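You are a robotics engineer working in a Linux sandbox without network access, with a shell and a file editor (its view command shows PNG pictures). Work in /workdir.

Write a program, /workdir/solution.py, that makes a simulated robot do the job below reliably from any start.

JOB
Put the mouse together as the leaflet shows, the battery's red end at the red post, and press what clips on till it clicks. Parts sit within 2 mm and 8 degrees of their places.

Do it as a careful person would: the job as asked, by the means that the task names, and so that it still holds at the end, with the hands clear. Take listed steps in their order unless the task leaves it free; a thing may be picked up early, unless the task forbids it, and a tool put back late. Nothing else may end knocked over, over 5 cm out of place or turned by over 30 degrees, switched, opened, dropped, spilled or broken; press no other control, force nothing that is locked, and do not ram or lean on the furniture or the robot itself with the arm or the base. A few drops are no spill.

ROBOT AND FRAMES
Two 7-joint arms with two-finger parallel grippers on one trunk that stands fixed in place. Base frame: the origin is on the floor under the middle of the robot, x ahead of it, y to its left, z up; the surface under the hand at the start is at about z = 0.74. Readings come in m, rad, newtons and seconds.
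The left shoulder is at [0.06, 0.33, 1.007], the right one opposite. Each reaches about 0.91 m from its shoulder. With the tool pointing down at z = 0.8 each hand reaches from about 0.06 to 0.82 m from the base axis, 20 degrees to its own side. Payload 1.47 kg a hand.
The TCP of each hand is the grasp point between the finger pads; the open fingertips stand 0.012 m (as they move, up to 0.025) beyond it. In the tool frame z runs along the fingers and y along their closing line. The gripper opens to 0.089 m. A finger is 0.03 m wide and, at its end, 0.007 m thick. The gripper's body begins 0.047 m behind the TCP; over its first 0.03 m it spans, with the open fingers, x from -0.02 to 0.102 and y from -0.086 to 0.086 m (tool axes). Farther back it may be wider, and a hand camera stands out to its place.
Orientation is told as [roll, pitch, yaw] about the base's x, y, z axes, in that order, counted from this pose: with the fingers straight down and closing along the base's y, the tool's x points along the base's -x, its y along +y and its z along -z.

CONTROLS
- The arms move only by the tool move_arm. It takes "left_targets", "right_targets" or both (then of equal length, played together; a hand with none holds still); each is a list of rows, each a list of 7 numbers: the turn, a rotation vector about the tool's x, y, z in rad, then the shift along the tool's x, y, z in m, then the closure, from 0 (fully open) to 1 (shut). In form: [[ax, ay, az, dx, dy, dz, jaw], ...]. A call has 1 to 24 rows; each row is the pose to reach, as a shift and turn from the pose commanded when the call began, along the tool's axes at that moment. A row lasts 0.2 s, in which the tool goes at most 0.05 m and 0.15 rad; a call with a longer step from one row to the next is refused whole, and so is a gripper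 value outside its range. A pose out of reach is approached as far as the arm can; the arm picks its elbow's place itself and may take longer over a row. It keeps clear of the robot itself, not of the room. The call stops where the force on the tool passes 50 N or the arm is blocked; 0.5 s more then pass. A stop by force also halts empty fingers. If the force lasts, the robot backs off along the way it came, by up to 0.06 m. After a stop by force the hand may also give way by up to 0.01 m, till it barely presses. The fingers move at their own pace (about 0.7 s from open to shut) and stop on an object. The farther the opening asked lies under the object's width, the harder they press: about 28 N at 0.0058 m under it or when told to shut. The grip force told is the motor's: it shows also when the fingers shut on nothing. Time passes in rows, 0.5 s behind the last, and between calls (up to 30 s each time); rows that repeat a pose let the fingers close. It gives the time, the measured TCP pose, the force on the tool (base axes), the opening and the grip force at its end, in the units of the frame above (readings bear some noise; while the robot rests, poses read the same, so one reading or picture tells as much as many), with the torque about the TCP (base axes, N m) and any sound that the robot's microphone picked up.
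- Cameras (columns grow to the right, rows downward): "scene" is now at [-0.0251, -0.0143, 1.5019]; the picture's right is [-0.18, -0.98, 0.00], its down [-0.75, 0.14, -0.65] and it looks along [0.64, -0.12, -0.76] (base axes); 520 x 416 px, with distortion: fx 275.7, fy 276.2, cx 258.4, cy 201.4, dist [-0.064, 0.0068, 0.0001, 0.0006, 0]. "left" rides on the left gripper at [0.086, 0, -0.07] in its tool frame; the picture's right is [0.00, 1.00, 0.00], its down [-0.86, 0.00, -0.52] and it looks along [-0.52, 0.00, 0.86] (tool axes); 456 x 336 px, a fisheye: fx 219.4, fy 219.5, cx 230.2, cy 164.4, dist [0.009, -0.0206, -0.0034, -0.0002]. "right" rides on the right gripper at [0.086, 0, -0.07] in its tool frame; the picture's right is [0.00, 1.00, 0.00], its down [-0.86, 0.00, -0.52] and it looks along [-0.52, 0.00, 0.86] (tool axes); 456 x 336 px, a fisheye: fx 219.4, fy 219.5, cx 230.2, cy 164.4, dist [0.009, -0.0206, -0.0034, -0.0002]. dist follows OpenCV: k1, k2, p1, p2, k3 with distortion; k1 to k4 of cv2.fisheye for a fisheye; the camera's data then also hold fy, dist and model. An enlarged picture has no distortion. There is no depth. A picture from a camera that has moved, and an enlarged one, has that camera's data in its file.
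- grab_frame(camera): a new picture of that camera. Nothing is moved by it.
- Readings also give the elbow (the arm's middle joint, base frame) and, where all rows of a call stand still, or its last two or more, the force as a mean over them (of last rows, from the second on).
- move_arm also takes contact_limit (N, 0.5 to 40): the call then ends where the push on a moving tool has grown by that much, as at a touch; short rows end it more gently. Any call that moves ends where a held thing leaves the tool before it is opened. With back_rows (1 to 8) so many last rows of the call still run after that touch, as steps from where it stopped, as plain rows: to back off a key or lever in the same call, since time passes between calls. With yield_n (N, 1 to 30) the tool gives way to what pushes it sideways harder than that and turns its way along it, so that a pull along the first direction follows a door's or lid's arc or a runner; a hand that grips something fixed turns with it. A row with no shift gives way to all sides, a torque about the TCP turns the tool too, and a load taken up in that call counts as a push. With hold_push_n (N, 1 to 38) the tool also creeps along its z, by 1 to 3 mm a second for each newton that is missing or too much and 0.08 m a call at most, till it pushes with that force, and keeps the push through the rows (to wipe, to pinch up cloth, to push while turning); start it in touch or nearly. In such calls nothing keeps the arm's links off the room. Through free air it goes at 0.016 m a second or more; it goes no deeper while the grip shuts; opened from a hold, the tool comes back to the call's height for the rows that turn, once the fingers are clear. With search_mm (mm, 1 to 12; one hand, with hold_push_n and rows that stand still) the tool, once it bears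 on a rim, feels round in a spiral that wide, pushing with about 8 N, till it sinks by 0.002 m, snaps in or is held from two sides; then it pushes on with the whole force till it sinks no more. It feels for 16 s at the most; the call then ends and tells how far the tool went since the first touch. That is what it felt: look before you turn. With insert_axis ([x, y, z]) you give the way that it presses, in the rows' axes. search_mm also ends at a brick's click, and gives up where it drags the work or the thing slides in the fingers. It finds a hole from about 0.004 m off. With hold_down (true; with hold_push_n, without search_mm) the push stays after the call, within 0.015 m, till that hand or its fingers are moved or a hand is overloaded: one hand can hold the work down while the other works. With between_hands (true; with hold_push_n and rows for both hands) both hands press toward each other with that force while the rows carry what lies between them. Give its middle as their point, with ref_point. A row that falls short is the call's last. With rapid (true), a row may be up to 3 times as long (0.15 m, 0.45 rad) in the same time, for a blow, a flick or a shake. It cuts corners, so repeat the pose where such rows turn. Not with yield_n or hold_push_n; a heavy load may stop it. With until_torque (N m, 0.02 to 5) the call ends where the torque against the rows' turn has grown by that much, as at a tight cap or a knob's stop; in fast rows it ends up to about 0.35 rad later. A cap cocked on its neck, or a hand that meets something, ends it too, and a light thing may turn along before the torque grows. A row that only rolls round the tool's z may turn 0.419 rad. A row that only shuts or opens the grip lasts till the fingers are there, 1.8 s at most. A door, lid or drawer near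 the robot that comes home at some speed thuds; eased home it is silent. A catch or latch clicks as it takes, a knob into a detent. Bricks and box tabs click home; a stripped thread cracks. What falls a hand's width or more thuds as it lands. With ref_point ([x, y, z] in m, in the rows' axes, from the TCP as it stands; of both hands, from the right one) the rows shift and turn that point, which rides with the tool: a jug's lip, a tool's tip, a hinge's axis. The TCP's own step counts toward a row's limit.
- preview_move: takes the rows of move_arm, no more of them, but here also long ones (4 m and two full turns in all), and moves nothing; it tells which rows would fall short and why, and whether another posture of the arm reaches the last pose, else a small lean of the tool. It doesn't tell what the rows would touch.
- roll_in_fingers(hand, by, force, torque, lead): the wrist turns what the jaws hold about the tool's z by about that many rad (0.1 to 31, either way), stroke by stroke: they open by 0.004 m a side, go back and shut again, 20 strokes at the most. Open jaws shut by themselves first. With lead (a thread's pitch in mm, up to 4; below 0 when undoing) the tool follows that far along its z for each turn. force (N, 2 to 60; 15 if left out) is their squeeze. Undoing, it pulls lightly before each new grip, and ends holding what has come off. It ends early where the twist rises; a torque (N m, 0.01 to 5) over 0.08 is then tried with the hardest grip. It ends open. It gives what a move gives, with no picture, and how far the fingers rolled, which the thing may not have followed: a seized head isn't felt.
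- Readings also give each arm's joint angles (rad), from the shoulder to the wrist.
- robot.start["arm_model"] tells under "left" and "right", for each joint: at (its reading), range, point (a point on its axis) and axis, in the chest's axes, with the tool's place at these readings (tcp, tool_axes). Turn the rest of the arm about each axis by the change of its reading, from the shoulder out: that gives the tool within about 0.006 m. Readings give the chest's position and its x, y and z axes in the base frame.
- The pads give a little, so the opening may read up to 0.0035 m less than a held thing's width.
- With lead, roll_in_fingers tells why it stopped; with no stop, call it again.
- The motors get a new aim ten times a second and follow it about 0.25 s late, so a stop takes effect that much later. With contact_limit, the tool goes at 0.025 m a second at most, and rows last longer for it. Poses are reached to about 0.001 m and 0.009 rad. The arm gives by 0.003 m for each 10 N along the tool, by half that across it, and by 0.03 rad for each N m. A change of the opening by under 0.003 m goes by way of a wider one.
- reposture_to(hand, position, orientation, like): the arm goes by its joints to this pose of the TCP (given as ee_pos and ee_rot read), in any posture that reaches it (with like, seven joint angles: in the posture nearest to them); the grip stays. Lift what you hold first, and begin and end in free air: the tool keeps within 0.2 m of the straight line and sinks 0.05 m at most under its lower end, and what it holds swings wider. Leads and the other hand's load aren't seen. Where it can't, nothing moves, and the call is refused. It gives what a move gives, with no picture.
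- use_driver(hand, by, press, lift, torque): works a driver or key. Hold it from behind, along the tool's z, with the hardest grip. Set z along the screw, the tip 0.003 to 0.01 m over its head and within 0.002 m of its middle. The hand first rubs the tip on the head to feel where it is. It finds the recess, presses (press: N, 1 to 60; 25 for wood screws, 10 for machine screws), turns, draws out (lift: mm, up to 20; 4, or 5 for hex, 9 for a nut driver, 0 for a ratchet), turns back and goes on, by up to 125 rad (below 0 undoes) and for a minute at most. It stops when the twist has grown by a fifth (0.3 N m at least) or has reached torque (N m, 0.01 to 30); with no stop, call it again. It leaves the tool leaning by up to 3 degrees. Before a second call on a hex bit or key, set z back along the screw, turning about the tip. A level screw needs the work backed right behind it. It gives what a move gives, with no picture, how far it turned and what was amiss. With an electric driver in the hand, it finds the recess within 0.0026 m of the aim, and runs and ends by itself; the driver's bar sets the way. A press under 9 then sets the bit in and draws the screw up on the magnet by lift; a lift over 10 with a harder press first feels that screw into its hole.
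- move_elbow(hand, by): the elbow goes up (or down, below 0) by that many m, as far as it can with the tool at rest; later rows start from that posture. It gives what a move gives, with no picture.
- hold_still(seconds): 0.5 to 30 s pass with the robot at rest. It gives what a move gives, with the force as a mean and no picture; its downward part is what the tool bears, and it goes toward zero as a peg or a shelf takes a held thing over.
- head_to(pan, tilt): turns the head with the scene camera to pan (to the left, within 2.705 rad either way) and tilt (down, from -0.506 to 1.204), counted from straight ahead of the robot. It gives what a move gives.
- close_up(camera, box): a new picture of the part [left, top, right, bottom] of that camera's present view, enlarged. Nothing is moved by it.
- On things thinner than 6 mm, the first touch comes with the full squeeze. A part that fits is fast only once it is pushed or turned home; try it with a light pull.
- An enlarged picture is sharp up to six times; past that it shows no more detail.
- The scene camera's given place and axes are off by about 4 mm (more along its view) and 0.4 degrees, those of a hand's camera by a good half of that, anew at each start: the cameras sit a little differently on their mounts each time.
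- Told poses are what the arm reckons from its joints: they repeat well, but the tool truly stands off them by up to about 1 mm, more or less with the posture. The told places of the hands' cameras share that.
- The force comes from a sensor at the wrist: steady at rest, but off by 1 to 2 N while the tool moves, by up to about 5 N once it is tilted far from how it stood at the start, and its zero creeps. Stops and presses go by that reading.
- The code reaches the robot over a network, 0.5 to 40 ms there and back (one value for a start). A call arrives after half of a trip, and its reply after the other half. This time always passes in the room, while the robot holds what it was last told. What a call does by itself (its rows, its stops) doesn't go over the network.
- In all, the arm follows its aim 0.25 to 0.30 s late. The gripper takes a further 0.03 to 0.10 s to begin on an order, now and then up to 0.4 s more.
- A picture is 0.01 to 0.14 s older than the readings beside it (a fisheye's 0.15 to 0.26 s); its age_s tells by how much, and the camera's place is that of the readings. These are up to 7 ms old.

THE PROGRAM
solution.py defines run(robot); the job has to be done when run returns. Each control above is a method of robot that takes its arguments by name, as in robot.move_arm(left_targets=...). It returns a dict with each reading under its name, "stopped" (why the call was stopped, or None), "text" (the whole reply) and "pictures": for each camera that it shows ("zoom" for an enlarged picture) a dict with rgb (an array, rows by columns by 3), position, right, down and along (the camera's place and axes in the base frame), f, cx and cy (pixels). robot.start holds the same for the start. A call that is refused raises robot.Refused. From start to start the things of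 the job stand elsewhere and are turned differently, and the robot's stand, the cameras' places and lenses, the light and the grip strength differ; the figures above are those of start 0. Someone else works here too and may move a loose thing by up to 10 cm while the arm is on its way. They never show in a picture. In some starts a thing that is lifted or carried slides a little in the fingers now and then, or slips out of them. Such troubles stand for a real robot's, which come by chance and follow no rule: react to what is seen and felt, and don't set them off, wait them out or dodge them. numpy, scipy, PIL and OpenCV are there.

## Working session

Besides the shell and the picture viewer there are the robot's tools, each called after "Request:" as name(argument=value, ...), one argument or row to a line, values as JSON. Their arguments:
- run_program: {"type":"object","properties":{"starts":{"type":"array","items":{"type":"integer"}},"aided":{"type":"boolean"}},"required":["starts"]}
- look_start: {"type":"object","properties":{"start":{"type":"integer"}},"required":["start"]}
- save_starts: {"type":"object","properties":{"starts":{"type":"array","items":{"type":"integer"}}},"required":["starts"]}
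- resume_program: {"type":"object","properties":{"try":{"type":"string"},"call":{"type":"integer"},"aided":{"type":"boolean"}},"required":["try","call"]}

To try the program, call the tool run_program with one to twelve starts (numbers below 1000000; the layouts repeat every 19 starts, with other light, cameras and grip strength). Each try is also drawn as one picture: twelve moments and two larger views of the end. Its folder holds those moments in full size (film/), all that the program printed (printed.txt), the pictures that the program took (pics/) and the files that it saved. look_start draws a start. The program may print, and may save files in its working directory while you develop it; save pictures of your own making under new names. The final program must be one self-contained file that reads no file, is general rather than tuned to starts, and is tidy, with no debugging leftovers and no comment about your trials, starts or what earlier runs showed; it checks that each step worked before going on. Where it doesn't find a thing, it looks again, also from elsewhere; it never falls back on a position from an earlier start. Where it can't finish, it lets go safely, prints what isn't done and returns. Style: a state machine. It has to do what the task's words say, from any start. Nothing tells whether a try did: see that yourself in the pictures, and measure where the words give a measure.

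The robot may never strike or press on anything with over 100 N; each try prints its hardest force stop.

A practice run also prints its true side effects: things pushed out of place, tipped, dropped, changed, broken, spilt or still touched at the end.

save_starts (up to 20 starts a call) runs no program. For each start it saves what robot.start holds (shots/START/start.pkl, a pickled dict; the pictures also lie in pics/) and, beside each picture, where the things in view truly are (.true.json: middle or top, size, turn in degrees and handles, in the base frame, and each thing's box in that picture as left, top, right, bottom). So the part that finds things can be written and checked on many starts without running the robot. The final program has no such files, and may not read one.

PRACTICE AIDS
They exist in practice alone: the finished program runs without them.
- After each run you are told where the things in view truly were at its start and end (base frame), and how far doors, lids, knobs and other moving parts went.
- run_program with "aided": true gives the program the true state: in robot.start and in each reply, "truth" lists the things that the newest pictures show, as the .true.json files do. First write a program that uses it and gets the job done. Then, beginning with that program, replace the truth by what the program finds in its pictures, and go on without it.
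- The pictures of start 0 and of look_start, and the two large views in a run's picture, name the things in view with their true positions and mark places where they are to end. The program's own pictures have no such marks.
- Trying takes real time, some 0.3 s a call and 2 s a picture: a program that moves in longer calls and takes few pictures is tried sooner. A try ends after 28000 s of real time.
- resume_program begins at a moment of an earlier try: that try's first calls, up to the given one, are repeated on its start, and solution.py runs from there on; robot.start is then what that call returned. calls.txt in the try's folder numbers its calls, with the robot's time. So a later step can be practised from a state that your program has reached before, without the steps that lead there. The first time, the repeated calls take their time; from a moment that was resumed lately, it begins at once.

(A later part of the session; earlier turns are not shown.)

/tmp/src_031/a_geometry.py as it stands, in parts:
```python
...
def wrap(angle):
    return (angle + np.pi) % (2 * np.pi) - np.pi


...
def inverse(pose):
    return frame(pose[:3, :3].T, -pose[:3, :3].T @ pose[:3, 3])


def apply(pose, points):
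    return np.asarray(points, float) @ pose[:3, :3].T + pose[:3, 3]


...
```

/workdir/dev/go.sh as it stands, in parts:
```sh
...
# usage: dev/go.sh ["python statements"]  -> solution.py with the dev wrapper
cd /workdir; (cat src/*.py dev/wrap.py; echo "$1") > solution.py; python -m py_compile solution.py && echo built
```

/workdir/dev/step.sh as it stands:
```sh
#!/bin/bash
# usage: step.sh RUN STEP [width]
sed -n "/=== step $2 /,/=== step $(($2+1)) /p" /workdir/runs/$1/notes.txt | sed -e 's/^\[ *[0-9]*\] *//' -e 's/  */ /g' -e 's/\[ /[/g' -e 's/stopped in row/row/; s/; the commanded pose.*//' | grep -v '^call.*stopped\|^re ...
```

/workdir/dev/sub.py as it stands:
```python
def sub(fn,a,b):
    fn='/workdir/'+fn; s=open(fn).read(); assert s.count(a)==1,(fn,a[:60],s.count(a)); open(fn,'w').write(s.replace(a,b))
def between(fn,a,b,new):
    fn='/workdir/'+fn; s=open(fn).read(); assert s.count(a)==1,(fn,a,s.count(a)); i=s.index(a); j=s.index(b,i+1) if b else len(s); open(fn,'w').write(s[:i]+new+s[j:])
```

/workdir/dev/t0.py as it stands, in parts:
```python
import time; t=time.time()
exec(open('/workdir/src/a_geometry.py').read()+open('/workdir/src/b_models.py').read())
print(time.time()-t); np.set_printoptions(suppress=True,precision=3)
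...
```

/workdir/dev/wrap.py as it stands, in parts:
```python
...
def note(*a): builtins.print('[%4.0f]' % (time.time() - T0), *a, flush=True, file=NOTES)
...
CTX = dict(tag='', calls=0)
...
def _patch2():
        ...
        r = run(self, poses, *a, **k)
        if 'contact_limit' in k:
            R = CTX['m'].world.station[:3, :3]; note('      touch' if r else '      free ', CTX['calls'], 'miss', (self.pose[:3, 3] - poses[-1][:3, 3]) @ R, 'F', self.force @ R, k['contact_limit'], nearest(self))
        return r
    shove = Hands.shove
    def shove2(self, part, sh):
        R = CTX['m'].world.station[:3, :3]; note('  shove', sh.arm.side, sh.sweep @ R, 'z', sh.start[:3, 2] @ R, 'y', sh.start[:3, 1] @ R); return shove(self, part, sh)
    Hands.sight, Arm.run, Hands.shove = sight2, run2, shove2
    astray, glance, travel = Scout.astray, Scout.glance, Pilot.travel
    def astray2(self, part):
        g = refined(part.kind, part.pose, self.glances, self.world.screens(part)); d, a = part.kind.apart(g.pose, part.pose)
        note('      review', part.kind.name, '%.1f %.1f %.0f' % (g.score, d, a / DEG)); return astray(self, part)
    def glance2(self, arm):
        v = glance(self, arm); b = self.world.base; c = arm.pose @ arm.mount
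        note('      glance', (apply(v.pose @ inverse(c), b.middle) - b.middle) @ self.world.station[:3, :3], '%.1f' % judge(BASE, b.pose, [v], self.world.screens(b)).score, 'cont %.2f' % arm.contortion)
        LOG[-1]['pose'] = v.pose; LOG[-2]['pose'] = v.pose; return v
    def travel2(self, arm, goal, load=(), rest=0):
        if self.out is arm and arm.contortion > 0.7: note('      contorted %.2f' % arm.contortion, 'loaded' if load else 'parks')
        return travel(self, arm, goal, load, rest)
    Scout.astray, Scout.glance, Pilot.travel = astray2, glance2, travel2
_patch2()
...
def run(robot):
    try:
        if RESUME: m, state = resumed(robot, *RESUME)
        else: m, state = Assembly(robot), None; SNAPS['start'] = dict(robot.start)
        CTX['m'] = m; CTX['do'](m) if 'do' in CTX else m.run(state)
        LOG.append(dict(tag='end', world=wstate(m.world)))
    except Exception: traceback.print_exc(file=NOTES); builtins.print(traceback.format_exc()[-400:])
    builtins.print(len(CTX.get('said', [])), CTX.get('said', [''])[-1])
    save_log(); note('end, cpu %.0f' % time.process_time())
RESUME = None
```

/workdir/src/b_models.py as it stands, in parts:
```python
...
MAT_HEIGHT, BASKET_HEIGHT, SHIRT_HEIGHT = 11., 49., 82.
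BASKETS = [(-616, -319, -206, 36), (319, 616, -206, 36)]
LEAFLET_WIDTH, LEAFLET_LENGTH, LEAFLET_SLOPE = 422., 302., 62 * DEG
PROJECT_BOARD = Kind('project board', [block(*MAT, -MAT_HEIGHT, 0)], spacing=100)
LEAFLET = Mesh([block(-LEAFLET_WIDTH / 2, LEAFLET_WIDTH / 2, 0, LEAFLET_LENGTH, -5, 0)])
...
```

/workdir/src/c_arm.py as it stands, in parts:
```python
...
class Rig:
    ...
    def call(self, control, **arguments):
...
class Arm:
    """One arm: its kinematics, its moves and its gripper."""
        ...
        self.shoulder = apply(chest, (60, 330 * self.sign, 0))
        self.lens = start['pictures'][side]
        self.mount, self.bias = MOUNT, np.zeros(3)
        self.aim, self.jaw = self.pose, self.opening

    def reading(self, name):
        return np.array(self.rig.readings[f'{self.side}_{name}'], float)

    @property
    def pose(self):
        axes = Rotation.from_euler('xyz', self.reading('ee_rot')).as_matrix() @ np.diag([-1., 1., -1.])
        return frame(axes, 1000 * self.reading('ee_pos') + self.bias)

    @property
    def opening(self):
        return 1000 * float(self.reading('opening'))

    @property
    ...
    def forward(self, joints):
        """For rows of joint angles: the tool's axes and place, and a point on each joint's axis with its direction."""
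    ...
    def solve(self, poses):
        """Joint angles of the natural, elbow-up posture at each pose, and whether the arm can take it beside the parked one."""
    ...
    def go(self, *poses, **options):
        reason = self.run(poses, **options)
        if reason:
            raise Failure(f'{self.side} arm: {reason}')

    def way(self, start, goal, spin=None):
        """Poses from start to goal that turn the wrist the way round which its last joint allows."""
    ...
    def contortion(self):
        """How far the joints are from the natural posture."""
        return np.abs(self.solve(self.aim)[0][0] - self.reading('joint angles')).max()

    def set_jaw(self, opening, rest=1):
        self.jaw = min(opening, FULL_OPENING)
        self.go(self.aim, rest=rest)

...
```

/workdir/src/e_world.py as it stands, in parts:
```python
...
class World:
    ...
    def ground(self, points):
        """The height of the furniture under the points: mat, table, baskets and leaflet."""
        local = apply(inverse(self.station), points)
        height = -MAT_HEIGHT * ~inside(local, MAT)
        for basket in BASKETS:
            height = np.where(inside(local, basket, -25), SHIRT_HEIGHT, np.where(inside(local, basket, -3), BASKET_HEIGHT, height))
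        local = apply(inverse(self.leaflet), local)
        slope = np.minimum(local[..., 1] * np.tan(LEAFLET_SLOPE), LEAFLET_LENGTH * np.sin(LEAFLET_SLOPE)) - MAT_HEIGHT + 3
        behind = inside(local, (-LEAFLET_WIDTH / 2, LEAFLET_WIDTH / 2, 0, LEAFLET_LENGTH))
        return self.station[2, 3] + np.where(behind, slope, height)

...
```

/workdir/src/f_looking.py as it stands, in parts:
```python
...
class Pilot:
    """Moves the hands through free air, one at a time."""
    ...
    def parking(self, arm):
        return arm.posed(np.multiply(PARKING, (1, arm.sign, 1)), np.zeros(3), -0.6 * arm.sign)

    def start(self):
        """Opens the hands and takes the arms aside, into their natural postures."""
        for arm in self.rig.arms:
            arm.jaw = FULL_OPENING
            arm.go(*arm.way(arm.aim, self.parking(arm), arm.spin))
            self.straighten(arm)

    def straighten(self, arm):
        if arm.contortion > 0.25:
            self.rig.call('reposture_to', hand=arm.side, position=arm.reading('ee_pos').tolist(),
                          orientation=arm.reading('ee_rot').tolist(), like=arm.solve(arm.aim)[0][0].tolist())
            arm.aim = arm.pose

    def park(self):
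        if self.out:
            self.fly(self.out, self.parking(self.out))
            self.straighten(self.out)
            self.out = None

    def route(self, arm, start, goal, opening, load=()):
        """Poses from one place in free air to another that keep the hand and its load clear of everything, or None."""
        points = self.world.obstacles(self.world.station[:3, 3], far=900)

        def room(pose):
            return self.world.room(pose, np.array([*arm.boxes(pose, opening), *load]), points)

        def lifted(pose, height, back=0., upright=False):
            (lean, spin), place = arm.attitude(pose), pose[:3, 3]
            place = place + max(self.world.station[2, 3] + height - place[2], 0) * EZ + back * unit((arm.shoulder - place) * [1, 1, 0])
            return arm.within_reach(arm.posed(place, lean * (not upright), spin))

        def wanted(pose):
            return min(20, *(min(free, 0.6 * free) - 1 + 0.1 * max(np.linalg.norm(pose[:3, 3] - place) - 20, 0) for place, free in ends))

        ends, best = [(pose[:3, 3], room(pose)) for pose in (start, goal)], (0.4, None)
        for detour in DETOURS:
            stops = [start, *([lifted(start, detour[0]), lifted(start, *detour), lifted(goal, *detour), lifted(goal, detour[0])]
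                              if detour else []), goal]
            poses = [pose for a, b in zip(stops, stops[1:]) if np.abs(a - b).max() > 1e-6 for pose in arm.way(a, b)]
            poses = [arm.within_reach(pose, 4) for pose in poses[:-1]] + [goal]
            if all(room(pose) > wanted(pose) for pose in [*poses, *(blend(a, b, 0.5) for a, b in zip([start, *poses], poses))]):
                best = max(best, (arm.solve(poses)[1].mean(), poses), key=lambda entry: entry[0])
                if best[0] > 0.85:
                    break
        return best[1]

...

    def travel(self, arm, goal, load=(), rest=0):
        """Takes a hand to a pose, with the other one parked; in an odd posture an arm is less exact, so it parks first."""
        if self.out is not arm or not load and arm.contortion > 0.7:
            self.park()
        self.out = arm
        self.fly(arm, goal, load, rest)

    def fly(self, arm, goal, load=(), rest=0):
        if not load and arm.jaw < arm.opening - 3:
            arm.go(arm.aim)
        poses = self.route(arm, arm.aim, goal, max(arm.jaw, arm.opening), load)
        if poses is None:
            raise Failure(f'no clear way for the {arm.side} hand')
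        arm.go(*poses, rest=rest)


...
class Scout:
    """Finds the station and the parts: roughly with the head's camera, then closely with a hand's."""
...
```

```bash
cd /workdir && python - <<'E'
exec(open('/workdir/dev/sub.py').read())
A='src/c_arm.py'
between(A,"    @property\n    def contortion(self):","    def set_jaw(self",
'''    def raise_elbow(self):
        """The arm leaves its elbow wherever it has drifted; it belongs up, where it is clear of the room."""
        natural = self.forward(self.solve(self.aim)[0])[2][0, 3]
        for _ in range(4):
            off = np.linalg.norm(1000 * self.reading('elbow') - natural)
            if off > 30:
                self.rig.call('move_elbow', hand=self.side, by=0.3)
            if np.linalg.norm(1000 * self.reading('elbow') - natural) > off - 8:
                return

    def glide(self, poses, rest=0):
        """Follows a long way through free air, with the elbow kept up."""
        self.raise_elbow()
        for stretch in np.array_split(poses, 1 + len(poses) // 8):
            self.go(*stretch)
            self.raise_elbow()
        if rest:
            self.go(self.aim, rest=rest - 1)

''')
L='src/f_looking.py'
sub(L,"arm.go(*arm.way(arm.aim, self.parking(arm), arm.spin))","arm.glide(arm.way(arm.aim, self.parking(arm), arm.spin))")
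between(L,"    def straighten(self, arm):","    def route(",
'''    def straighten(self, arm):
        natural = arm.solve(arm.aim)[0][0]
        if np.abs(natural - arm.reading('joint angles')).max() > 0.25:
            self.rig.call('reposture_to', hand=arm.side, position=arm.reading('ee_pos').tolist(),
                          orientation=arm.reading('ee_rot').tolist(), like=natural.tolist())
            arm.aim = arm.pose

    def park(self):
        if self.out:
            self.travel(self.out, self.parking(self.out))
            self.straighten(self.out)
            self.out = None

''')
between(L,"    def travel(self, arm, goal, load=(), rest=0):","        if not load and arm.jaw <",
'''    def travel(self, arm, goal, load=(), rest=0):
        if self.out is not arm:
            self.park()
        self.out = arm
''')
sub(L,"        arm.go(*poses, rest=rest)\n","        arm.glide(poses, rest)\n")
E_='src/e_world.py'
sub(E_,'''under the points: mat, table, baskets and leaflet."""''','''under the points: mat, table, baskets, leaflet and the wall beside them."""''')
sub(E_,"""        local = apply(inverse(self.leaflet), local)
""","""        height = np.where(local[..., 0] > TABLE_END, 2000, height)
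        local = apply(inverse(self.leaflet), local)
""")
sub('src/b_models.py',"BASKETS = [(-616, -319, -206, 36), (319, 616, -206, 36)]\n","BASKETS = [(-616, -319, -206, 36), (319, 616, -206, 36)]\nTABLE_END = 660.\n")
W='dev/wrap.py'
sub(W,"'cont %.2f' % arm.contortion)",")")
between(W,"    def travel2(self","    Scout.astray, Scout.glance",
'''    raise_elbow = Arm.raise_elbow
    def raise_elbow2(self):
        e = 1000 * self.reading('elbow'); off = np.linalg.norm(e - self.forward(self.solve(self.aim)[0])[2][0, 3]); c = CTX['calls']; raise_elbow(self)
        S = CTX.setdefault('elbow', dict(n=0, off=0, y=0)); S['n'] += CTX['calls'] - c; S['off'] = max(S['off'], round(off)); S['y'] = min(S['y'], round(e[1]))
    Arm.raise_elbow = raise_elbow2
''')
sub(W,"Scout.astray, Scout.glance, Pilot.travel = astray2, glance2, travel2","Scout.astray, Scout.glance = astray2, glance2")
sub(W,"note('end, cpu %.0f' % time.process_time())","note('end, cpu %.0f' % time.process_time(), CTX.get('elbow'))")
E
dev/go.sh
dev/step.sh 035_start35 11 130 | grep -v "^free" | head -12;  dev/step.sh 035_start51 10 130 | grep -v "^free" | head -16
```

```text
built
=== step 11 grey cover call 523
located grey cover {2: 2.7} [-68.66 115.24 -23.55] e[-81.1 -4. 25.8] gap 0.00
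plan r>mat[-0.1 1. -0.2] c37.4 w57.7 lean 40/40 gaps [3.0, 3.0] lift 0
sight 11 take grey cover score 3.1 shift [-0.19 -0.25 -0.11] turn [-0.07 0.01 0.11] open 64.0
touch 534 miss [0.43 0.06 1.96] F [1.4 -1.5 3.2] 2.0 floor 0.7
!!! take: right arm: row 2 (right hand): the held thing left the tool
contorted 0.81 parks
located grey cover {2: 2.7} [-70.22 116.38 -23.55] e[-81.1 -4. 14.8] gap 0.00
plan r>mat[-0.1 1. -0.2] c38.6 w57.7 lean 50/50 gaps [1.4, 3.0] lift 0
sight 11 take grey cover score 2.1 shift [0. -0.43 -0.07] turn [-0.06 0.02 0.02] open 60.9
touch 552 miss [-0.43 -0.34 2.54] F [1.4 -2.1 3.4] 2.0 floor 0.5
sight 11 carry grey cover score 3.3 shift [-0.05 -0.04 0.32] turn [0.38 0.93 0.29] open 58.0
=== step 10 pink cover call 445
located pink cover {2: 2.9} [235.24 -115.23 -12.55] e[81.1 -4. -5.4] gap 0.00
shove right [-24.25 -14. -0. ] z [0.27 0.15 -0.95] y [0.82 0.48 0.31]
located pink cover {2: 2.9} [237.24 -172.66 -12.55] e[81.1 -4. 47.1] gap 0.00
plan r>mat[-0.1 -1. -0.2] c28.7 w50.5 lean 19/19 gaps [1.4, 3.0] lift 0
sight 10 take pink cover score 3.0 shift [0.02 0.31 -0.03] turn [0.03 0.04 0.15] open 53.6
touch 468 miss [-0.01 0.04 2.28] F [-0.1 0.5 0.4] 2.0 floor 0.6
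!!! take: right arm: row 2 (right hand): the held thing left the tool
located pink cover {2: 2.4} [234.31 -172.14 -12.25] e[83.5 -3.9 49.3] gap 0.00
plan r>mat[-0.1 -1. -0.2] c28.1 w50.5 lean 27/29 gaps [1.4, 3.0] lift 0
sight 10 take pink cover score 3.3 shift [-0.78 0.75 0.02] turn [-0.06 -0.08 0.28] open 53.2
touch 486 miss [-0.43 -0.54 2.42] F [0.2 0.4 -0.1] 2.0 floor 0.7
sight 10 carry pink cover score 2.0 shift [-0.18 -0.02 -0.11] turn [-0.08 -1.78 -0.03] open 50.0
located pink cover {2: 3.4} [98.96 -120.99 -12.55] e[81.1 -4. -3.7] gap 0.00
plan l>rim[-0.1 -0.4 -0.9] c20.5 w50.5 lean 71/17 gaps [3.0, 1.4] lift 1
sight 10 take pink cover score 3.7 shift [-0.68 -0.23 0.02] turn [0. -0. 0.12] open 56.8
```

Request:
run_program(
  starts=[48,60,42,40,43,44,45,46,47,49,50,53],
  aided=true,
)

```text
start 48: the program ran to its end; ended at 1492 s after 994 calls; force stops 0; side effects: none; picture: runs/038_start48/film.png
truly, at the start (base frame, m): mouse circuit board middle [0.572, 0.132, 0.767], turned -90.0 degrees; mouse battery middle [0.794, 0.15, 0.747], turned 89.0 degrees; white speed button middle [0.53, 0.132, 0.763], turned -76.0 degrees; pink button cover middle [0.577, -0.058, 0.761], turned -107.0 degrees; grey button cover middle [0.604, -0.279, 0.761], turned -109.0 degrees; pink palm shell middle [0.715, -0.255, 0.768], turned -69.0 degrees; blue t-shirt middle [0.569, 0.464, 0.773], its own corners (two of the hem, then the upper outer ends) [[0.689, 0.427, 0.746], [0.576, 0.526, 0.746], [0.557, 0.5, 0.745], [0.613, 0.389, 0.745]], the middle of its top edge [0.505, 0.488, 0.749], 20% lying open; cream basket middle [0.582, 0.47, 0.77], turned -90.0 degrees
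truly, at the end (base frame, m): mouse circuit board middle [0.667, -0.027, 0.768], turned -90.0 degrees; grey scroll wheel middle [0.666, -0.038, 0.773], turned -90.0 degrees; mouse battery middle [0.667, 0.023, 0.762], turned -90.0 degrees; red microswitch middle [0.654, -0.031, 0.766], turned -90.0 degrees; white speed button middle [0.667, -0.015, 0.774], turned -90.0 degrees; pink button cover middle [0.685, -0.031, 0.771], turned -90.0 degrees; grey button cover middle [0.648, -0.031, 0.771], turned -90.0 degrees; pink palm shell middle [0.667, 0.028, 0.772], turned -90.0 degrees; blue t-shirt middle [0.569, 0.464, 0.773], its own corners (two of the hem, then the upper outer ends) [[0.689, 0.427, 0.746], [0.576, 0.526, 0.746], [0.557, 0.5, 0.745], [0.613, 0.389, 0.745]], the middle of its top edge [0.505, 0.488, 0.749], 20% lying open; green t-shirt middle [0.57, -0.472, 0.773], its own corners (two of the hem, then the upper outer ends) [[0.689, -0.509, 0.746], [0.577, -0.41, 0.746], [0.557, -0.436, 0.745], [0.613, -0.547, 0.745]], the middle of its top edge [0.505, -0.448, 0.749], 20% lying open; yellow basket middle [0.582, -0.466, 0.77], turned -90.0 degrees; cream basket middle [0.582, 0.47, 0.77], turned -90.0 degrees
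1 The mouse is put together.

start 60: the program ran to its end; ended at 1953 s after 1241 calls; force stops 0; side effects: none; picture: runs/038_start60/film.png
truly, at the start (base frame, m): brass weight middle [0.562, 0.175, 0.759], turned -164.0 degrees; yellow lens middle [0.762, 0.179, 0.758], turned -158.0 degrees; mouse circuit board middle [0.572, 0.132, 0.767], turned -90.0 degrees; grey scroll wheel middle [0.732, -0.123, 0.764], turned -90.0 degrees; mouse battery middle [0.664, 0.104, 0.758], turned 147.0 degrees; red microswitch middle [0.472, -0.003, 0.745], turned -72.0 degrees; white speed button middle [0.471, 0.133, 0.747], turned -91.0 degrees; pink button cover middle [0.553, -0.078, 0.761], turned 43.0 degrees; grey button cover middle [0.773, 0.078, 0.76], turned -37.0 degrees; pink palm shell middle [0.76, -0.249, 0.768], turned -8.0 degrees; green project board middle [0.637, 0.002, 0.753], turned -90.0 degrees; black mouse base middle [0.667, 0.002, 0.761], turned -90.0 degrees; green t-shirt middle [0.57, -0.472, 0.773], its own corners (two of the hem, then the upper outer ends) [[0.689, -0.509, 0.746], [0.577, -0.41, 0.746], [0.557, -0.436, 0.745], [0.613, -0.547, 0.745]], the middle of its top edge [0.505, -0.448, 0.749], 20% lying open; blue t-shirt middle [0.569, 0.464, 0.773], its own corners (two of the hem, then the upper outer ends) [[0.689, 0.427, 0.746], [0.576, 0.526, 0.746], [0.557, 0.5, 0.745], [0.613, 0.389, 0.745]], the middle of its top edge [0.505, 0.488, 0.749], 20% lying open; yellow basket middle [0.582, -0.466, 0.77], turned -90.0 degrees; cream basket middle [0.582, 0.47, 0.77], turned -90.0 degrees
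truly, at the end (base frame, m): mouse circuit board middle [0.667, -0.027, 0.768], turned -91.0 degrees; grey scroll wheel middle [0.667, -0.037, 0.773], turned -90.0 degrees; mouse battery middle [0.667, 0.024, 0.762], turned -91.0 degrees; red microswitch middle [0.654, -0.03, 0.766], turned 89.0 degrees; white speed button middle [0.667, -0.015, 0.774], turned -92.0 degrees; pink button cover middle [0.685, -0.031, 0.771], turned -91.0 degrees; grey button cover middle [0.649, -0.031, 0.771], turned -90.0 degrees; pink palm shell middle [0.667, 0.028, 0.772], turned -90.0 degrees; blue t-shirt middle [0.569, 0.464, 0.773], its own corners (two of the hem, then the upper outer ends) [[0.689, 0.427, 0.746], [0.576, 0.526, 0.746], [0.557, 0.5, 0.745], [0.613, 0.389, 0.745]], the middle of its top edge [0.505, 0.488, 0.749], 20% lying open; green t-shirt middle [0.57, -0.472, 0.773], its own corners (two of the hem, then the upper outer ends) [[0.689, -0.509, 0.746], [0.577, -0.41, 0.746], [0.557, -0.436, 0.745], [0.613, -0.547, 0.745]], the middle of its top edge [0.505, -0.448, 0.749], 20% lying open; cream basket middle [0.582, 0.47, 0.77], turned -90.0 degrees; yellow basket middle [0.582, -0.466, 0.77], turned -90.0 degrees
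4 The mouse is put together.

start 42: the program ran to its end; ended at 1793 s after 1190 calls; force stops 0; side effects: none; picture: runs/038_start42/film.png
truly, at the start (base frame, m): blue receiver middle [0.53, 0.078, 0.748], turned -168.0 degrees; brass weight middle [0.651, 0.103, 0.759], turned -30.0 degrees; yellow lens middle [0.679, 0.217, 0.758], turned 37.0 degrees; mouse circuit board middle [0.622, 0.182, 0.767], turned -90.0 degrees; mouse battery middle [0.74, 0.327, 0.758], turned -10.0 degrees; white speed button middle [0.588, -0.024, 0.763], turned -23.0 degrees; pink button cover middle [0.666, -0.211, 0.761], turned 57.0 degrees; grey button cover middle [0.722, -0.037, 0.761], turned 54.0 degrees; pink palm shell middle [0.518, 0.188, 0.764], turned 133.0 degrees; blue t-shirt middle [0.619, 0.514, 0.773], its own corners (two of the hem, then the upper outer ends) [[0.739, 0.477, 0.746], [0.626, 0.576, 0.746], [0.607, 0.549, 0.745], [0.663, 0.439, 0.745]], the middle of its top edge [0.555, 0.537, 0.749], 20% lying open; cream basket middle [0.632, 0.52, 0.77], turned -90.0 degrees; green project board middle [0.687, 0.052, 0.753], turned -90.0 degrees; black mouse base middle [0.717, 0.052, 0.761], turned -90.0 degrees; green t-shirt middle [0.619, -0.422, 0.773], its own corners (two of the hem, then the upper outer ends) [[0.739, -0.459, 0.746], [0.626, -0.36, 0.746], [0.607, -0.387, 0.745], [0.663, -0.497, 0.745]], the middle of its top edge [0.555, -0.399, 0.749], 20% lying open
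truly, at the end (base frame, m): blue receiver middle [0.731, 0.08, 0.763], turned -90.0 degrees; brass weight middle [0.7, 0.056, 0.763], turned -156.0 degrees; brass weight middle [0.733, 0.056, 0.763], turned -15.0 degrees; mouse circuit board middle [0.716, 0.022, 0.768], turned -90.0 degrees; grey scroll wheel middle [0.717, 0.013, 0.773], turned -90.0 degrees; mouse battery middle [0.717, 0.073, 0.762], turned -90.0 degrees; red microswitch middle [0.703, 0.019, 0.766], turned 90.0 degrees; white speed button middle [0.717, 0.034, 0.774], turned -90.0 degrees; pink button cover middle [0.736, 0.019, 0.771], turned -87.0 degrees; grey button cover middle [0.698, 0.019, 0.771], turned -90.0 degrees; pink palm shell middle [0.717, 0.078, 0.772], turned -90.0 degrees; green t-shirt middle [0.619, -0.422, 0.773], its own corners (two of the hem, then the upper outer ends) [[0.739, -0.459, 0.746], [0.626, -0.36, 0.746], [0.607, -0.387, 0.745], [0.663, -0.497, 0.745]], the middle of its top edge [0.555, -0.399, 0.749], 20% lying open; blue t-shirt middle [0.619, 0.514, 0.773], its own corners (two of the hem, then the upper outer ends) [[0.739, 0.477, 0.746], [0.626, 0.576, 0.746], [0.607, 0.549, 0.745], [0.663, 0.439, 0.745]], the middle of its top edge [0.555, 0.537, 0.749], 20% lying open; yellow basket middle [0.632, -0.416, 0.77], turned -90.0 degrees; cream basket middle [0.632, 0.52, 0.77], turned -90.0 degrees
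3 The mouse is put together.

start 40: the program ran to its end; ended at 1783 s after 1197 calls; force stops 0; side effects: none; picture: runs/038_start40/film.png
truly, at the start (base frame, m): blue receiver middle [0.635, -0.209, 0.759], turned 41.0 degrees; brass weight middle [0.48, -0.034, 0.746], turned -89.0 degrees; brass weight middle [0.515, 0.014, 0.759], turned 176.0 degrees; yellow lens middle [0.621, 0.15, 0.758], turned -93.0 degrees; mouse circuit board middle [0.572, 0.032, 0.767], turned -90.0 degrees; grey scroll wheel middle [0.732, -0.223, 0.764], turned -90.0 degrees; mouse battery middle [0.775, 0.189, 0.758], turned 35.0 degrees; white speed button middle [0.718, 0.054, 0.763], turned 156.0 degrees; pink button cover middle [0.756, -0.13, 0.761], turned 127.0 degrees; grey button cover middle [0.622, -0.254, 0.761], turned 16.0 degrees; pink palm shell middle [0.745, -0.323, 0.768], turned -132.0 degrees; green project board middle [0.637, -0.098, 0.753], turned -90.0 degrees; blue t-shirt middle [0.569, 0.364, 0.773], its own corners (two of the hem, then the upper outer ends) [[0.689, 0.327, 0.746], [0.576, 0.426, 0.746], [0.557, 0.4, 0.745], [0.613, 0.289, 0.745]], the middle of its top edge [0.505, 0.388, 0.749], 20% lying open; black mouse base middle [0.667, -0.098, 0.761], turned -90.0 degrees; cream basket middle [0.582, 0.37, 0.77], turned -90.0 degrees
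truly, at the end (base frame, m): blue receiver middle [0.681, -0.068, 0.763], turned 91.0 degrees; brass weight middle [0.65, -0.093, 0.763], turned 88.0 degrees; brass weight middle [0.684, -0.092, 0.763], turned 127.0 degrees; mouse circuit board middle [0.668, -0.127, 0.768], turned -90.0 degrees; grey scroll wheel middle [0.668, -0.136, 0.773], turned -90.0 degrees; mouse battery middle [0.667, -0.076, 0.762], turned -89.0 degrees; red microswitch middle [0.655, -0.131, 0.766], turned 90.0 degrees; white speed button middle [0.668, -0.115, 0.774], turned 90.0 degrees; pink button cover middle [0.686, -0.13, 0.771], turned -89.0 degrees; grey button cover middle [0.649, -0.131, 0.771], turned -90.0 degrees; pink palm shell middle [0.667, -0.071, 0.772], turned -90.0 degrees; blue t-shirt middle [0.569, 0.364, 0.773], its own corners (two of the hem, then the upper outer ends) [[0.689, 0.327, 0.746], [0.576, 0.426, 0.746], [0.557, 0.4, 0.745], [0.613, 0.289, 0.745]], the middle of its top edge [0.505, 0.388, 0.749], 20% lying open; cream basket middle [0.582, 0.37, 0.77], turned -90.0 degrees; green t-shirt middle [0.57, -0.572, 0.773], its own corners (two of the hem, then the upper outer ends) [[0.689, -0.609, 0.746], [0.577, -0.51, 0.746], [0.557, -0.536, 0.745], [0.613, -0.647, 0.745]], the middle of its top edge [0.505, -0.548, 0.749], 20% lying open; yellow basket middle [0.582, -0.566, 0.77], turned -90.0 degrees
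5 The mouse is put together.

start 43: the program ran to its end; ended at 1299 s after 904 calls; force stops 0; side effects: none; picture: runs/038_start43/film.png
truly, at the start (base frame, m): mouse circuit board middle [0.572, -0.018, 0.767], turned -90.0 degrees; mouse battery middle [0.667, 0.07, 0.758], turned -55.0 degrees; white speed button middle [0.463, -0.147, 0.752], turned -136.0 degrees; pink button cover middle [0.58, -0.145, 0.761], turned -31.0 degrees; grey button cover middle [0.733, -0.336, 0.761], turned 130.0 degrees; pink palm shell middle [0.58, -0.407, 0.768], turned -2.0 degrees; green project board middle [0.637, -0.148, 0.753], turned -90.0 degrees; black mouse base middle [0.667, -0.148, 0.761], turned -90.0 degrees; blue t-shirt middle [0.569, 0.314, 0.773], its own corners (two of the hem, then the upper outer ends) [[0.689, 0.277, 0.746], [0.576, 0.376, 0.746], [0.557, 0.35, 0.745], [0.613, 0.239, 0.745]], the middle of its top edge [0.505, 0.338, 0.749], 20% lying open; cream basket middle [0.582, 0.32, 0.77], turned -90.0 degrees
truly, at the end (base frame, m): mouse circuit board middle [0.668, -0.176, 0.768], turned -90.0 degrees; grey scroll wheel middle [0.668, -0.186, 0.773], turned -90.0 degrees; mouse battery middle [0.667, -0.126, 0.762], turned -90.0 degrees; red microswitch middle [0.655, -0.18, 0.766], turned -90.0 degrees; white speed button middle [0.667, -0.164, 0.774], turned -90.0 degrees; pink button cover middle [0.686, -0.18, 0.771], turned -89.0 degrees; grey button cover middle [0.649, -0.18, 0.771], turned -90.0 degrees; pink palm shell middle [0.667, -0.121, 0.772], turned -90.0 degrees; blue t-shirt middle [0.569, 0.314, 0.773], its own corners (two of the hem, then the upper outer ends) [[0.689,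 0.277, 0.746], [0.576, 0.376, 0.746], [0.557, 0.35, 0.745], [0.613, 0.239, 0.745]], the middle of its top edge [0.505, 0.338, 0.749], 20% lying open; cream basket middle [0.582, 0.32, 0.77], turned -90.0 degrees; green t-shirt middle [0.57, -0.622, 0.773], its own corners (two of the hem, then the upper outer ends) [[0.689, -0.659, 0.746], [0.577, -0.56, 0.746], [0.557, -0.586, 0.745], [0.613, -0.697, 0.745]], the middle of its top edge [0.505, -0.598, 0.749], 20% lying open; yellow basket middle [0.582, -0.616, 0.77], turned -90.0 degrees; green project board middle [0.637, -0.148, 0.753], turned -90.0 degrees
1 The mouse is put together.

start 44: the program ran to its end; ended at 2008 s after 1284 calls; force stops 0; side effects: none; picture: runs/038_start44/film.png
truly, at the start (base frame, m): blue receiver middle [0.614, -0.173, 0.759], turned 137.0 degrees; brass weight middle [0.544, 0.013, 0.759], turned 170.0 degrees; yellow lens middle [0.584, 0.078, 0.758], turned 116.0 degrees; mouse circuit board middle [0.572, 0.132, 0.767], turned -90.0 degrees; grey scroll wheel middle [0.732, -0.123, 0.764], turned -90.0 degrees; mouse battery middle [0.676, 0.199, 0.758], turned 16.0 degrees; white speed button middle [0.472, -0.047, 0.747], turned 89.0 degrees; pink button cover middle [0.739, -0.293, 0.76], turned -16.0 degrees; grey button cover middle [0.593, -0.212, 0.761], turned 12.0 degrees; pink palm shell middle [0.521, -0.16, 0.768], turned 28.0 degrees; green project board middle [0.637, 0.002, 0.753], turned -90.0 degrees; black mouse base middle [0.667, 0.002, 0.761], turned -90.0 degrees; blue t-shirt middle [0.569, 0.464, 0.773], its own corners (two of the hem, then the upper outer ends) [[0.689, 0.427, 0.746], [0.576, 0.526, 0.746],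 [0.557, 0.5, 0.745], [0.613, 0.389, 0.745]], the middle of its top edge [0.505, 0.488, 0.749], 20% lying open; green t-shirt middle [0.57, -0.472, 0.773], its own corners (two of the hem, then the upper outer ends) [[0.689, -0.509, 0.746], [0.577, -0.41, 0.746], [0.557, -0.436, 0.745], [0.613, -0.547, 0.745]], the middle of its top edge [0.505, -0.448, 0.749], 20% lying open; cream basket middle [0.582, 0.47, 0.77], turned -90.0 degrees; yellow basket middle [0.582, -0.466, 0.77], turned -90.0 degrees
truly, at the end (base frame, m): brass weight middle [0.651, 0.008, 0.763], turned -166.0 degrees; yellow lens middle [0.667, -0.015, 0.762], turned 90.0 degrees; mouse circuit board middle [0.667, -0.027, 0.768], turned -90.0 degrees; grey scroll wheel middle [0.668, -0.037, 0.773], turned -90.0 degrees; mouse battery middle [0.668, 0.024, 0.762], turned -91.0 degrees; red microswitch middle [0.654, -0.031, 0.766], turned -90.0 degrees; white speed button middle [0.667, -0.015, 0.774], turned 90.0 degrees; pink button cover middle [0.686, -0.031, 0.771], turned -90.0 degrees; grey button cover middle [0.649, -0.03, 0.771], turned -90.0 degrees; pink palm shell middle [0.668, 0.028, 0.772], turned -90.0 degrees; green t-shirt middle [0.57, -0.472, 0.773], its own corners (two of the hem, then the upper outer ends) [[0.689, -0.509, 0.746], [0.577, -0.41, 0.746], [0.557, -0.436, 0.745], [0.613, -0.547, 0.745]], the middle of its top edge [0.505, -0.448, 0.749], 20% lying open; blue t-shirt middle [0.569, 0.464, 0.773], its own corners (two of the hem, then the upper outer ends) [[0.689, 0.427, 0.746], [0.576, 0.526, 0.746], [0.557, 0.5, 0.745], [0.613, 0.389, 0.745]], the middle of its top edge [0.505, 0.488, 0.749], 20% lying open; yellow basket middle [0.582, -0.466, 0.77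], turned -90.0 degrees; cream basket middle [0.582, 0.47, 0.77], turned -90.0 degrees
8 The mouse is put together.

start 45: the program ran to its end; ended at 1680 s after 1140 calls; force stops 0; side effects: none; picture: runs/038_start45/film.png
truly, at the start (base frame, m): mouse circuit board middle [0.572, 0.132, 0.767], turned -90.0 degrees; mouse battery middle [0.799, 0.359, 0.747], turned -48.0 degrees; white speed button middle [0.681, 0.145, 0.763], turned -128.0 degrees; pink button cover middle [0.544, -0.002, 0.761], turned 172.0 degrees; grey button cover middle [0.644, -0.25, 0.761], turned -74.0 degrees; pink palm shell middle [0.547, 0.053, 0.768], turned -49.0 degrees; blue t-shirt middle [0.569, 0.464, 0.773], its own corners (two of the hem, then the upper outer ends) [[0.689, 0.427, 0.746], [0.576, 0.526, 0.746], [0.557, 0.499, 0.745], [0.613, 0.389, 0.745]], the middle of its top edge [0.505, 0.487, 0.749], 20% lying open; cream basket middle [0.582, 0.47, 0.77], turned -90.0 degrees; green project board middle [0.637, 0.002, 0.753], turned -90.0 degrees
truly, at the end (base frame, m): mouse circuit board middle [0.668, -0.027, 0.768], turned -90.0 degrees; grey scroll wheel middle [0.668, -0.037, 0.773], turned -90.0 degrees; mouse battery middle [0.667, 0.024, 0.762], turned -90.0 degrees; red microswitch middle [0.655, -0.031, 0.766], turned 90.0 degrees; white speed button middle [0.668, -0.015, 0.774], turned 90.0 degrees; pink button cover middle [0.686, -0.031, 0.771], turned -91.0 degrees; grey button cover middle [0.649, -0.031, 0.771], turned -90.0 degrees; pink palm shell middle [0.668, 0.028, 0.772], turned -90.0 degrees; blue t-shirt middle [0.569, 0.464, 0.773], its own corners (two of the hem, then the upper outer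 ends) [[0.689, 0.427, 0.746], [0.576, 0.526, 0.746], [0.557, 0.499, 0.745], [0.613, 0.389, 0.745]], the middle of its top edge [0.505, 0.487, 0.749], 20% lying open; green t-shirt middle [0.569, -0.472, 0.773], its own corners (two of the hem, then the upper outer ends) [[0.689, -0.509, 0.746], [0.576, -0.41, 0.746], [0.557, -0.437, 0.745], [0.613, -0.547, 0.745]], the middle of its top edge [0.505, -0.449, 0.749], 20% lying open; yellow basket middle [0.582, -0.466, 0.77], turned -90.0 degrees; cream basket middle [0.582, 0.47, 0.77], turned -90.0 degrees
3 The mouse is put together.

start 46: the program ran to its end; ended at 1536 s after 993 calls; force stops 0; side effects: none; picture: runs/038_start46/film.png
truly, at the start (base frame, m): blue receiver middle [0.624, 0.153, 0.759], turned -89.0 degrees; brass weight middle [0.628, -0.155, 0.759], turned -163.0 degrees; yellow lens middle [0.471, -0.072, 0.745], turned -10.0 degrees; mouse circuit board middle [0.572, 0.082, 0.767], turned -90.0 degrees; mouse battery middle [0.76, 0.185, 0.758], turned -70.0 degrees; red microswitch middle [0.541, 0.168, 0.756], turned 169.0 degrees; white speed button middle [0.574, 0.016, 0.763], turned 109.0 degrees; pink button cover middle [0.794, 0.079, 0.755], turned 139.0 degrees; grey button cover middle [0.577, -0.019, 0.761], turned 27.0 degrees; pink palm shell middle [0.48, 0.005, 0.766], turned 161.0 degrees; green project board middle [0.637, -0.048, 0.753], turned -90.0 degrees; black mouse base middle [0.667, -0.048, 0.761], turned -90.0 degrees; blue t-shirt middle [0.569, 0.414, 0.773], its own corners (two of the hem, then the upper outer ends) [[0.689, 0.377, 0.746], [0.576, 0.476, 0.746], [0.557, 0.449, 0.745], [0.613, 0.339, 0.745]], the middle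 of its top edge [0.505, 0.437, 0.749], 20% lying open; cream basket middle [0.582, 0.42, 0.77], turned -90.0 degrees
truly, at the end (base frame, m): brass weight middle [0.65, -0.043, 0.763], turned 176.0 degrees; yellow lens middle [0.667, -0.065, 0.762], turned 90.0 degrees; mouse circuit board middle [0.667, -0.077, 0.768], turned -90.0 degrees; grey scroll wheel middle [0.667, -0.087, 0.773], turned -90.0 degrees; mouse battery middle [0.667, -0.026, 0.762], turned -91.0 degrees; red microswitch middle [0.654, -0.081, 0.766], turned 91.0 degrees; white speed button middle [0.667, -0.065, 0.774], turned 89.0 degrees; pink button cover middle [0.686, -0.081, 0.771], turned -90.0 degrees; grey button cover middle [0.649, -0.081, 0.771], turned -90.0 degrees; pink palm shell middle [0.667, -0.022, 0.772], turned -90.0 degrees; blue t-shirt middle [0.569, 0.414, 0.773], its own corners (two of the hem, then the upper outer ends) [[0.689, 0.377, 0.746], [0.576, 0.476, 0.746], [0.557, 0.449, 0.745], [0.613, 0.339, 0.745]], the middle of its top edge [0.505, 0.437, 0.749], 20% lying open; cream basket middle [0.582, 0.42, 0.77], turned -90.0 degrees; green t-shirt middle [0.569, -0.522, 0.773], its own corners (two of the hem, then the upper outer ends) [[0.689, -0.559, 0.746], [0.576, -0.46, 0.746], [0.557, -0.487, 0.745], [0.613, -0.597, 0.745]], the middle of its top edge [0.505, -0.499, 0.749], 20% lying open; yellow basket middle [0.582, -0.516, 0.77], turned -90.0 degrees
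1 The mouse is put together.

start 47: the program ran to its end; ended at 1799 s after 1166 calls; force stops 0; side effects: none; picture: runs/038_start47/film.png
truly, at the start (base frame, m): brass weight middle [0.475, 0.048, 0.748], turned -77.0 degrees; brass weight middle [0.618, 0.004, 0.759], turned -72.0 degrees; yellow lens middle [0.547, -0.205, 0.758], turned -176.0 degrees; mouse circuit board middle [0.572, 0.082, 0.767], turned -90.0 degrees; grey scroll wheel middle [0.732, -0.173, 0.764], turned -90.0 degrees; mouse battery middle [0.707, 0.265, 0.754], turned -118.0 degrees; white speed button middle [0.735, -0.331, 0.763], turned 157.0 degrees; pink button cover middle [0.473, -0.105, 0.756], turned -171.0 degrees; grey button cover middle [0.489, -0.262, 0.756], turned 57.0 degrees; pink palm shell middle [0.58, -0.103, 0.768], turned 84.0 degrees; blue t-shirt middle [0.569, 0.414, 0.773], its own corners (two of the hem, then the upper outer ends) [[0.689, 0.377, 0.746], [0.576, 0.476, 0.746], [0.557, 0.45, 0.745], [0.613, 0.339, 0.745]], the middle of its top edge [0.505, 0.438, 0.749], 20% lying open; green project board middle [0.637, -0.048, 0.753], turned -90.0 degrees; black mouse base middle [0.667, -0.048, 0.761], turned -90.0 degrees; cream basket middle [0.582, 0.42, 0.77], turned -90.0 degrees
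truly, at the end (base frame, m): brass weight middle [0.65, -0.043, 0.763], turned 68.0 degrees; brass weight middle [0.684, -0.043, 0.763], turned -124.0 degrees; yellow lens middle [0.667, -0.065, 0.762], turned -90.0 degrees; mouse circuit board middle [0.667, -0.077, 0.768], turned -90.0 degrees; grey scroll wheel middle [0.667, -0.087, 0.773], turned -90.0 degrees; mouse battery middle [0.667, -0.027, 0.762], turned -89.0 degrees; red microswitch middle [0.654, -0.081, 0.766], turned 89.0 degrees; white speed button middle [0.667, -0.065, 0.774], turned -89.0 degrees; pink button cover middle [0.686, -0.081, 0.771], turned -88.0 degrees; grey button cover middle [0.649, -0.081, 0.771], turned -90.0 degrees; pink palm shell middle [0.667, -0.022, 0.772], turned -90.0 degrees; blue t-shirt middle [0.569, 0.414, 0.773], its own corners (two of the hem, then the upper outer ends) [[0.689, 0.377, 0.746], [0.576, 0.476, 0.746], [0.557, 0.45, 0.745], [0.613, 0.339, 0.745]], the middle of its top edge [0.505, 0.438, 0.749], 20% lying open; green t-shirt middle [0.57, -0.522, 0.773], its own corners (two of the hem, then the upper outer ends) [[0.689, -0.559, 0.746], [0.577, -0.46, 0.746], [0.557, -0.486, 0.745], [0.613, -0.597, 0.745]], the middle of its top edge [0.505, -0.498, 0.749], 20% lying open; cream basket middle [0.582, 0.42, 0.77], turned -90.0 degrees; yellow basket middle [0.582, -0.516, 0.77], turned -90.0 degrees
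4 The mouse is put together.

start 49: the program ran to its end; ended at 1891 s after 1188 calls; force stops 0; side effects: none; picture: runs/038_start49/film.png
truly, at the start (base frame, m): blue receiver middle [0.539, 0.135, 0.759], turned -138.0 degrees; brass weight middle [0.639, 0.245, 0.759], turned -41.0 degrees; brass weight middle [0.518, 0.207, 0.759], turned -141.0 degrees; yellow lens middle [0.603, 0.134, 0.758], turned 155.0 degrees; mouse circuit board middle [0.572, 0.082, 0.767], turned -90.0 degrees; mouse battery middle [0.816, 0.137, 0.747], turned -93.0 degrees; white speed button middle [0.61, -0.058, 0.763], turned 163.0 degrees; pink button cover middle [0.597, -0.254, 0.761], turned -94.0 degrees; grey button cover middle [0.796, -0.075, 0.744], turned -110.0 degrees; pink palm shell middle [0.525, -0.093, 0.768], turned 38.0 degrees; green project board middle [0.637, -0.048, 0.753], turned -90.0 degrees; black mouse base middle [0.667, -0.048, 0.761], turned -90.0 degrees; blue t-shirt middle [0.569, 0.414, 0.773], its own corners (two of the hem, then the upper outer ends) [[0.689, 0.377, 0.746], [0.576, 0.476, 0.746], [0.557, 0.45, 0.745], [0.613, 0.339, 0.745]], the middle of its top edge [0.505, 0.438, 0.749], 20% lying open; cream basket middle [0.582, 0.42, 0.77], turned -90.0 degrees
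truly, at the end (base frame, m): brass weight middle [0.684, -0.043, 0.763], turned 179.0 degrees; yellow lens middle [0.667, -0.064, 0.762], turned 90.0 degrees; mouse circuit board middle [0.667, -0.076, 0.768], turned -90.0 degrees; grey scroll wheel middle [0.667, -0.086, 0.773], turned -90.0 degrees; mouse battery middle [0.667, -0.026, 0.762], turned -92.0 degrees; red microswitch middle [0.654, -0.08, 0.766], turned -90.0 degrees; white speed button middle [0.667, -0.064, 0.774], turned -90.0 degrees; pink button cover middle [0.686, -0.081, 0.771], turned -90.0 degrees; grey button cover middle [0.649, -0.081, 0.771], turned -89.0 degrees; pink palm shell middle [0.667, -0.022, 0.772], turned -90.0 degrees; blue t-shirt middle [0.569, 0.414, 0.773], its own corners (two of the hem, then the upper outer ends) [[0.689, 0.377, 0.746], [0.576, 0.476, 0.746], [0.557, 0.45, 0.745], [0.613, 0.339, 0.745]], the middle of its top edge [0.505, 0.438, 0.749], 20% lying open; green t-shirt middle [0.57, -0.522, 0.773], its own corners (two of the hem, then the upper outer ends) [[0.689, -0.559, 0.746], [0.577, -0.46, 0.746], [0.557, -0.486, 0.745], [0.613, -0.597, 0.745]], the middle of its top edge [0.505, -0.498, 0.749], 20% lying open; cream basket middle [0.582, 0.42, 0.77], turned -90.0 degrees; yellow basket middle [0.582, -0.516, 0.77], turned -90.0 degrees
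2 The mouse is put together.

start 50: the program ran to its end; ended at 1525 s after 1028 calls; force stops 0; side effects: none; picture: runs/038_start50/film.png
truly, at the start (base frame, m): brass weight middle [0.497, 0.34, 0.759], turned -132.0 degrees; brass weight middle [0.475, 0.157, 0.748], turned -139.0 degrees; yellow lens middle [0.479, -0.067, 0.747], turned 137.0 degrees; mouse circuit board middle [0.572, 0.182, 0.767], turned -90.0 degrees; mouse battery middle [0.742, 0.215, 0.758], turned 39.0 degrees; red microswitch middle [0.468, 0.029, 0.745], turned 138.0 degrees; white speed button middle [0.482, 0.073, 0.752], turned -39.0 degrees; pink button cover middle [0.617, -0.054, 0.761], turned 73.0 degrees; grey button cover middle [0.511, 0.038, 0.761], turned 89.0 degrees; pink palm shell middle [0.578, -0.18, 0.768], turned 21.0 degrees; green t-shirt middle [0.57, -0.422, 0.773], its own corners (two of the hem, then the upper outer ends) [[0.689, -0.459, 0.746], [0.577, -0.36, 0.746], [0.557, -0.386, 0.745], [0.613, -0.497, 0.745]], the middle of its top edge [0.505, -0.398, 0.749], 20% lying open; yellow basket middle [0.582, -0.416, 0.77], turned -90.0 degrees; green project board middle [0.637, 0.052, 0.753], turned -90.0 degrees; black mouse base middle [0.667, 0.052, 0.761], turned -90.0 degrees
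truly, at the end (base frame, m): yellow lens middle [0.668, 0.036, 0.762], turned -90.0 degrees; mouse circuit board middle [0.667, 0.024, 0.768], turned -90.0 degrees; grey scroll wheel middle [0.668, 0.014, 0.773], turned -91.0 degrees; mouse battery middle [0.667, 0.074, 0.762], turned -90.0 degrees; red microswitch middle [0.654, 0.02, 0.766], turned 89.0 degrees; white speed button middle [0.667, 0.036, 0.774], turned -92.0 degrees; pink button cover middle [0.686, 0.02, 0.771], turned -91.0 degrees; grey button cover middle [0.649, 0.02, 0.771], turned -91.0 degrees; pink palm shell middle [0.668, 0.079, 0.772], turned -91.0 degrees; green t-shirt middle [0.57, -0.422, 0.773], its own corners (two of the hem, then the upper outer ends) [[0.689, -0.459, 0.746], [0.577, -0.36, 0.746], [0.557, -0.386, 0.745], [0.613, -0.497, 0.745]], the middle of its top edge [0.505, -0.398, 0.749], 20% lying open; blue t-shirt middle [0.569, 0.514, 0.773], its own corners (two of the hem, then the upper outer ends) [[0.689, 0.477, 0.746], [0.576, 0.576, 0.746], [0.557, 0.55, 0.745], [0.613, 0.439, 0.745]], the middle of its top edge [0.505, 0.538, 0.749], 20% lying open; yellow basket middle [0.582, -0.416, 0.77], turned -90.0 degrees; cream basket middle [0.582, 0.52, 0.77], turned -90.0 degrees
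3 The mouse is put together.

start 53: the program ran to its end; ended at 3183 s after 2149 calls; force stops 0; side effects: none; picture: runs/038_start53/film.png
truly, at the start (base frame, m): blue receiver middle [0.548, 0.164, 0.759], turned 49.0 degrees; brass weight middle [0.701, 0.079, 0.759], turned -79.0 degrees; brass weight middle [0.482, 0.197, 0.746], turned 90.0 degrees; yellow lens middle [0.781, -0.245, 0.758], turned 39.0 degrees; mouse circuit board middle [0.572, 0.082, 0.767], turned -90.0 degrees; grey scroll wheel middle [0.732, -0.173, 0.764], turned -90.0 degrees; mouse battery middle [0.69, 0.147, 0.758], turned -57.0 degrees; white speed button middle [0.697, -0.151, 0.763], turned -5.0 degrees; pink button cover middle [0.572, -0.299, 0.761], turned -123.0 degrees; grey button cover middle [0.711, -0.258, 0.764], turned 18.0 degrees; pink palm shell middle [0.572, -0.025, 0.768], turned 131.0 degrees; green t-shirt middle [0.569, -0.522, 0.773], its own corners (two of the hem, then the upper outer ends) [[0.689, -0.559, 0.746], [0.576, -0.46, 0.746], [0.557, -0.487, 0.745], [0.613, -0.597, 0.745]], the middle of its top edge [0.505, -0.499, 0.749], 20% lying open; yellow basket middle [0.582, -0.516, 0.77], turned -90.0 degrees; black mouse base middle [0.667, -0.048, 0.761], turned -90.0 degrees; green project board middle [0.637, -0.048, 0.753], turned -90.0 degrees; blue t-shirt middle [0.569, 0.414, 0.773], its own corners (two of the hem, then the upper outer ends) [[0.689, 0.377, 0.746], [0.576, 0.476, 0.746], [0.557, 0.449, 0.745], [0.613, 0.339, 0.745]], the middle of its top edge [0.505, 0.437, 0.749], 20% lying open
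truly, at the end (base frame, m): brass weight middle [0.651, -0.043, 0.763], turned -135.0 degrees; mouse circuit board middle [0.667, -0.077, 0.768], turned -90.0 degrees; grey scroll wheel middle [0.668, -0.086, 0.773], turned -90.0 degrees; mouse battery middle [0.668, -0.026, 0.762], turned -90.0 degrees; red microswitch middle [0.68, -0.081, 0.766], turned 89.0 degrees; white speed button middle [0.668, -0.065, 0.774], turned 89.0 degrees; pink button cover middle [0.686, -0.08, 0.771], turned -90.0 degrees; grey button cover middle [0.649, -0.08, 0.771], turned -90.0 degrees; pink palm shell middle [0.668, -0.021, 0.772], turned -90.0 degrees; blue t-shirt middle [0.569, 0.414, 0.773], its own corners (two of the hem, then the upper outer ends) [[0.689, 0.377, 0.746], [0.576, 0.476, 0.746], [0.557, 0.449, 0.745], [0.613, 0.339, 0.745]], the middle of its top edge [0.505, 0.437, 0.749], 20% lying open; cream basket middle [0.582, 0.42, 0.77], turned -90.0 degrees; green t-shirt middle [0.569, -0.522, 0.773], its own corners (two of the hem, then the upper outer ends) [[0.689, -0.559, 0.746], [0.576, -0.46, 0.746], [0.557, -0.487, 0.745], [0.613, -0.597, 0.745]], the middle of its top edge [0.505, -0.499, 0.749], 20% lying open; yellow basket middle [0.582, -0.516, 0.77], turned -90.0 degrees
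13 The mouse is put together.
```

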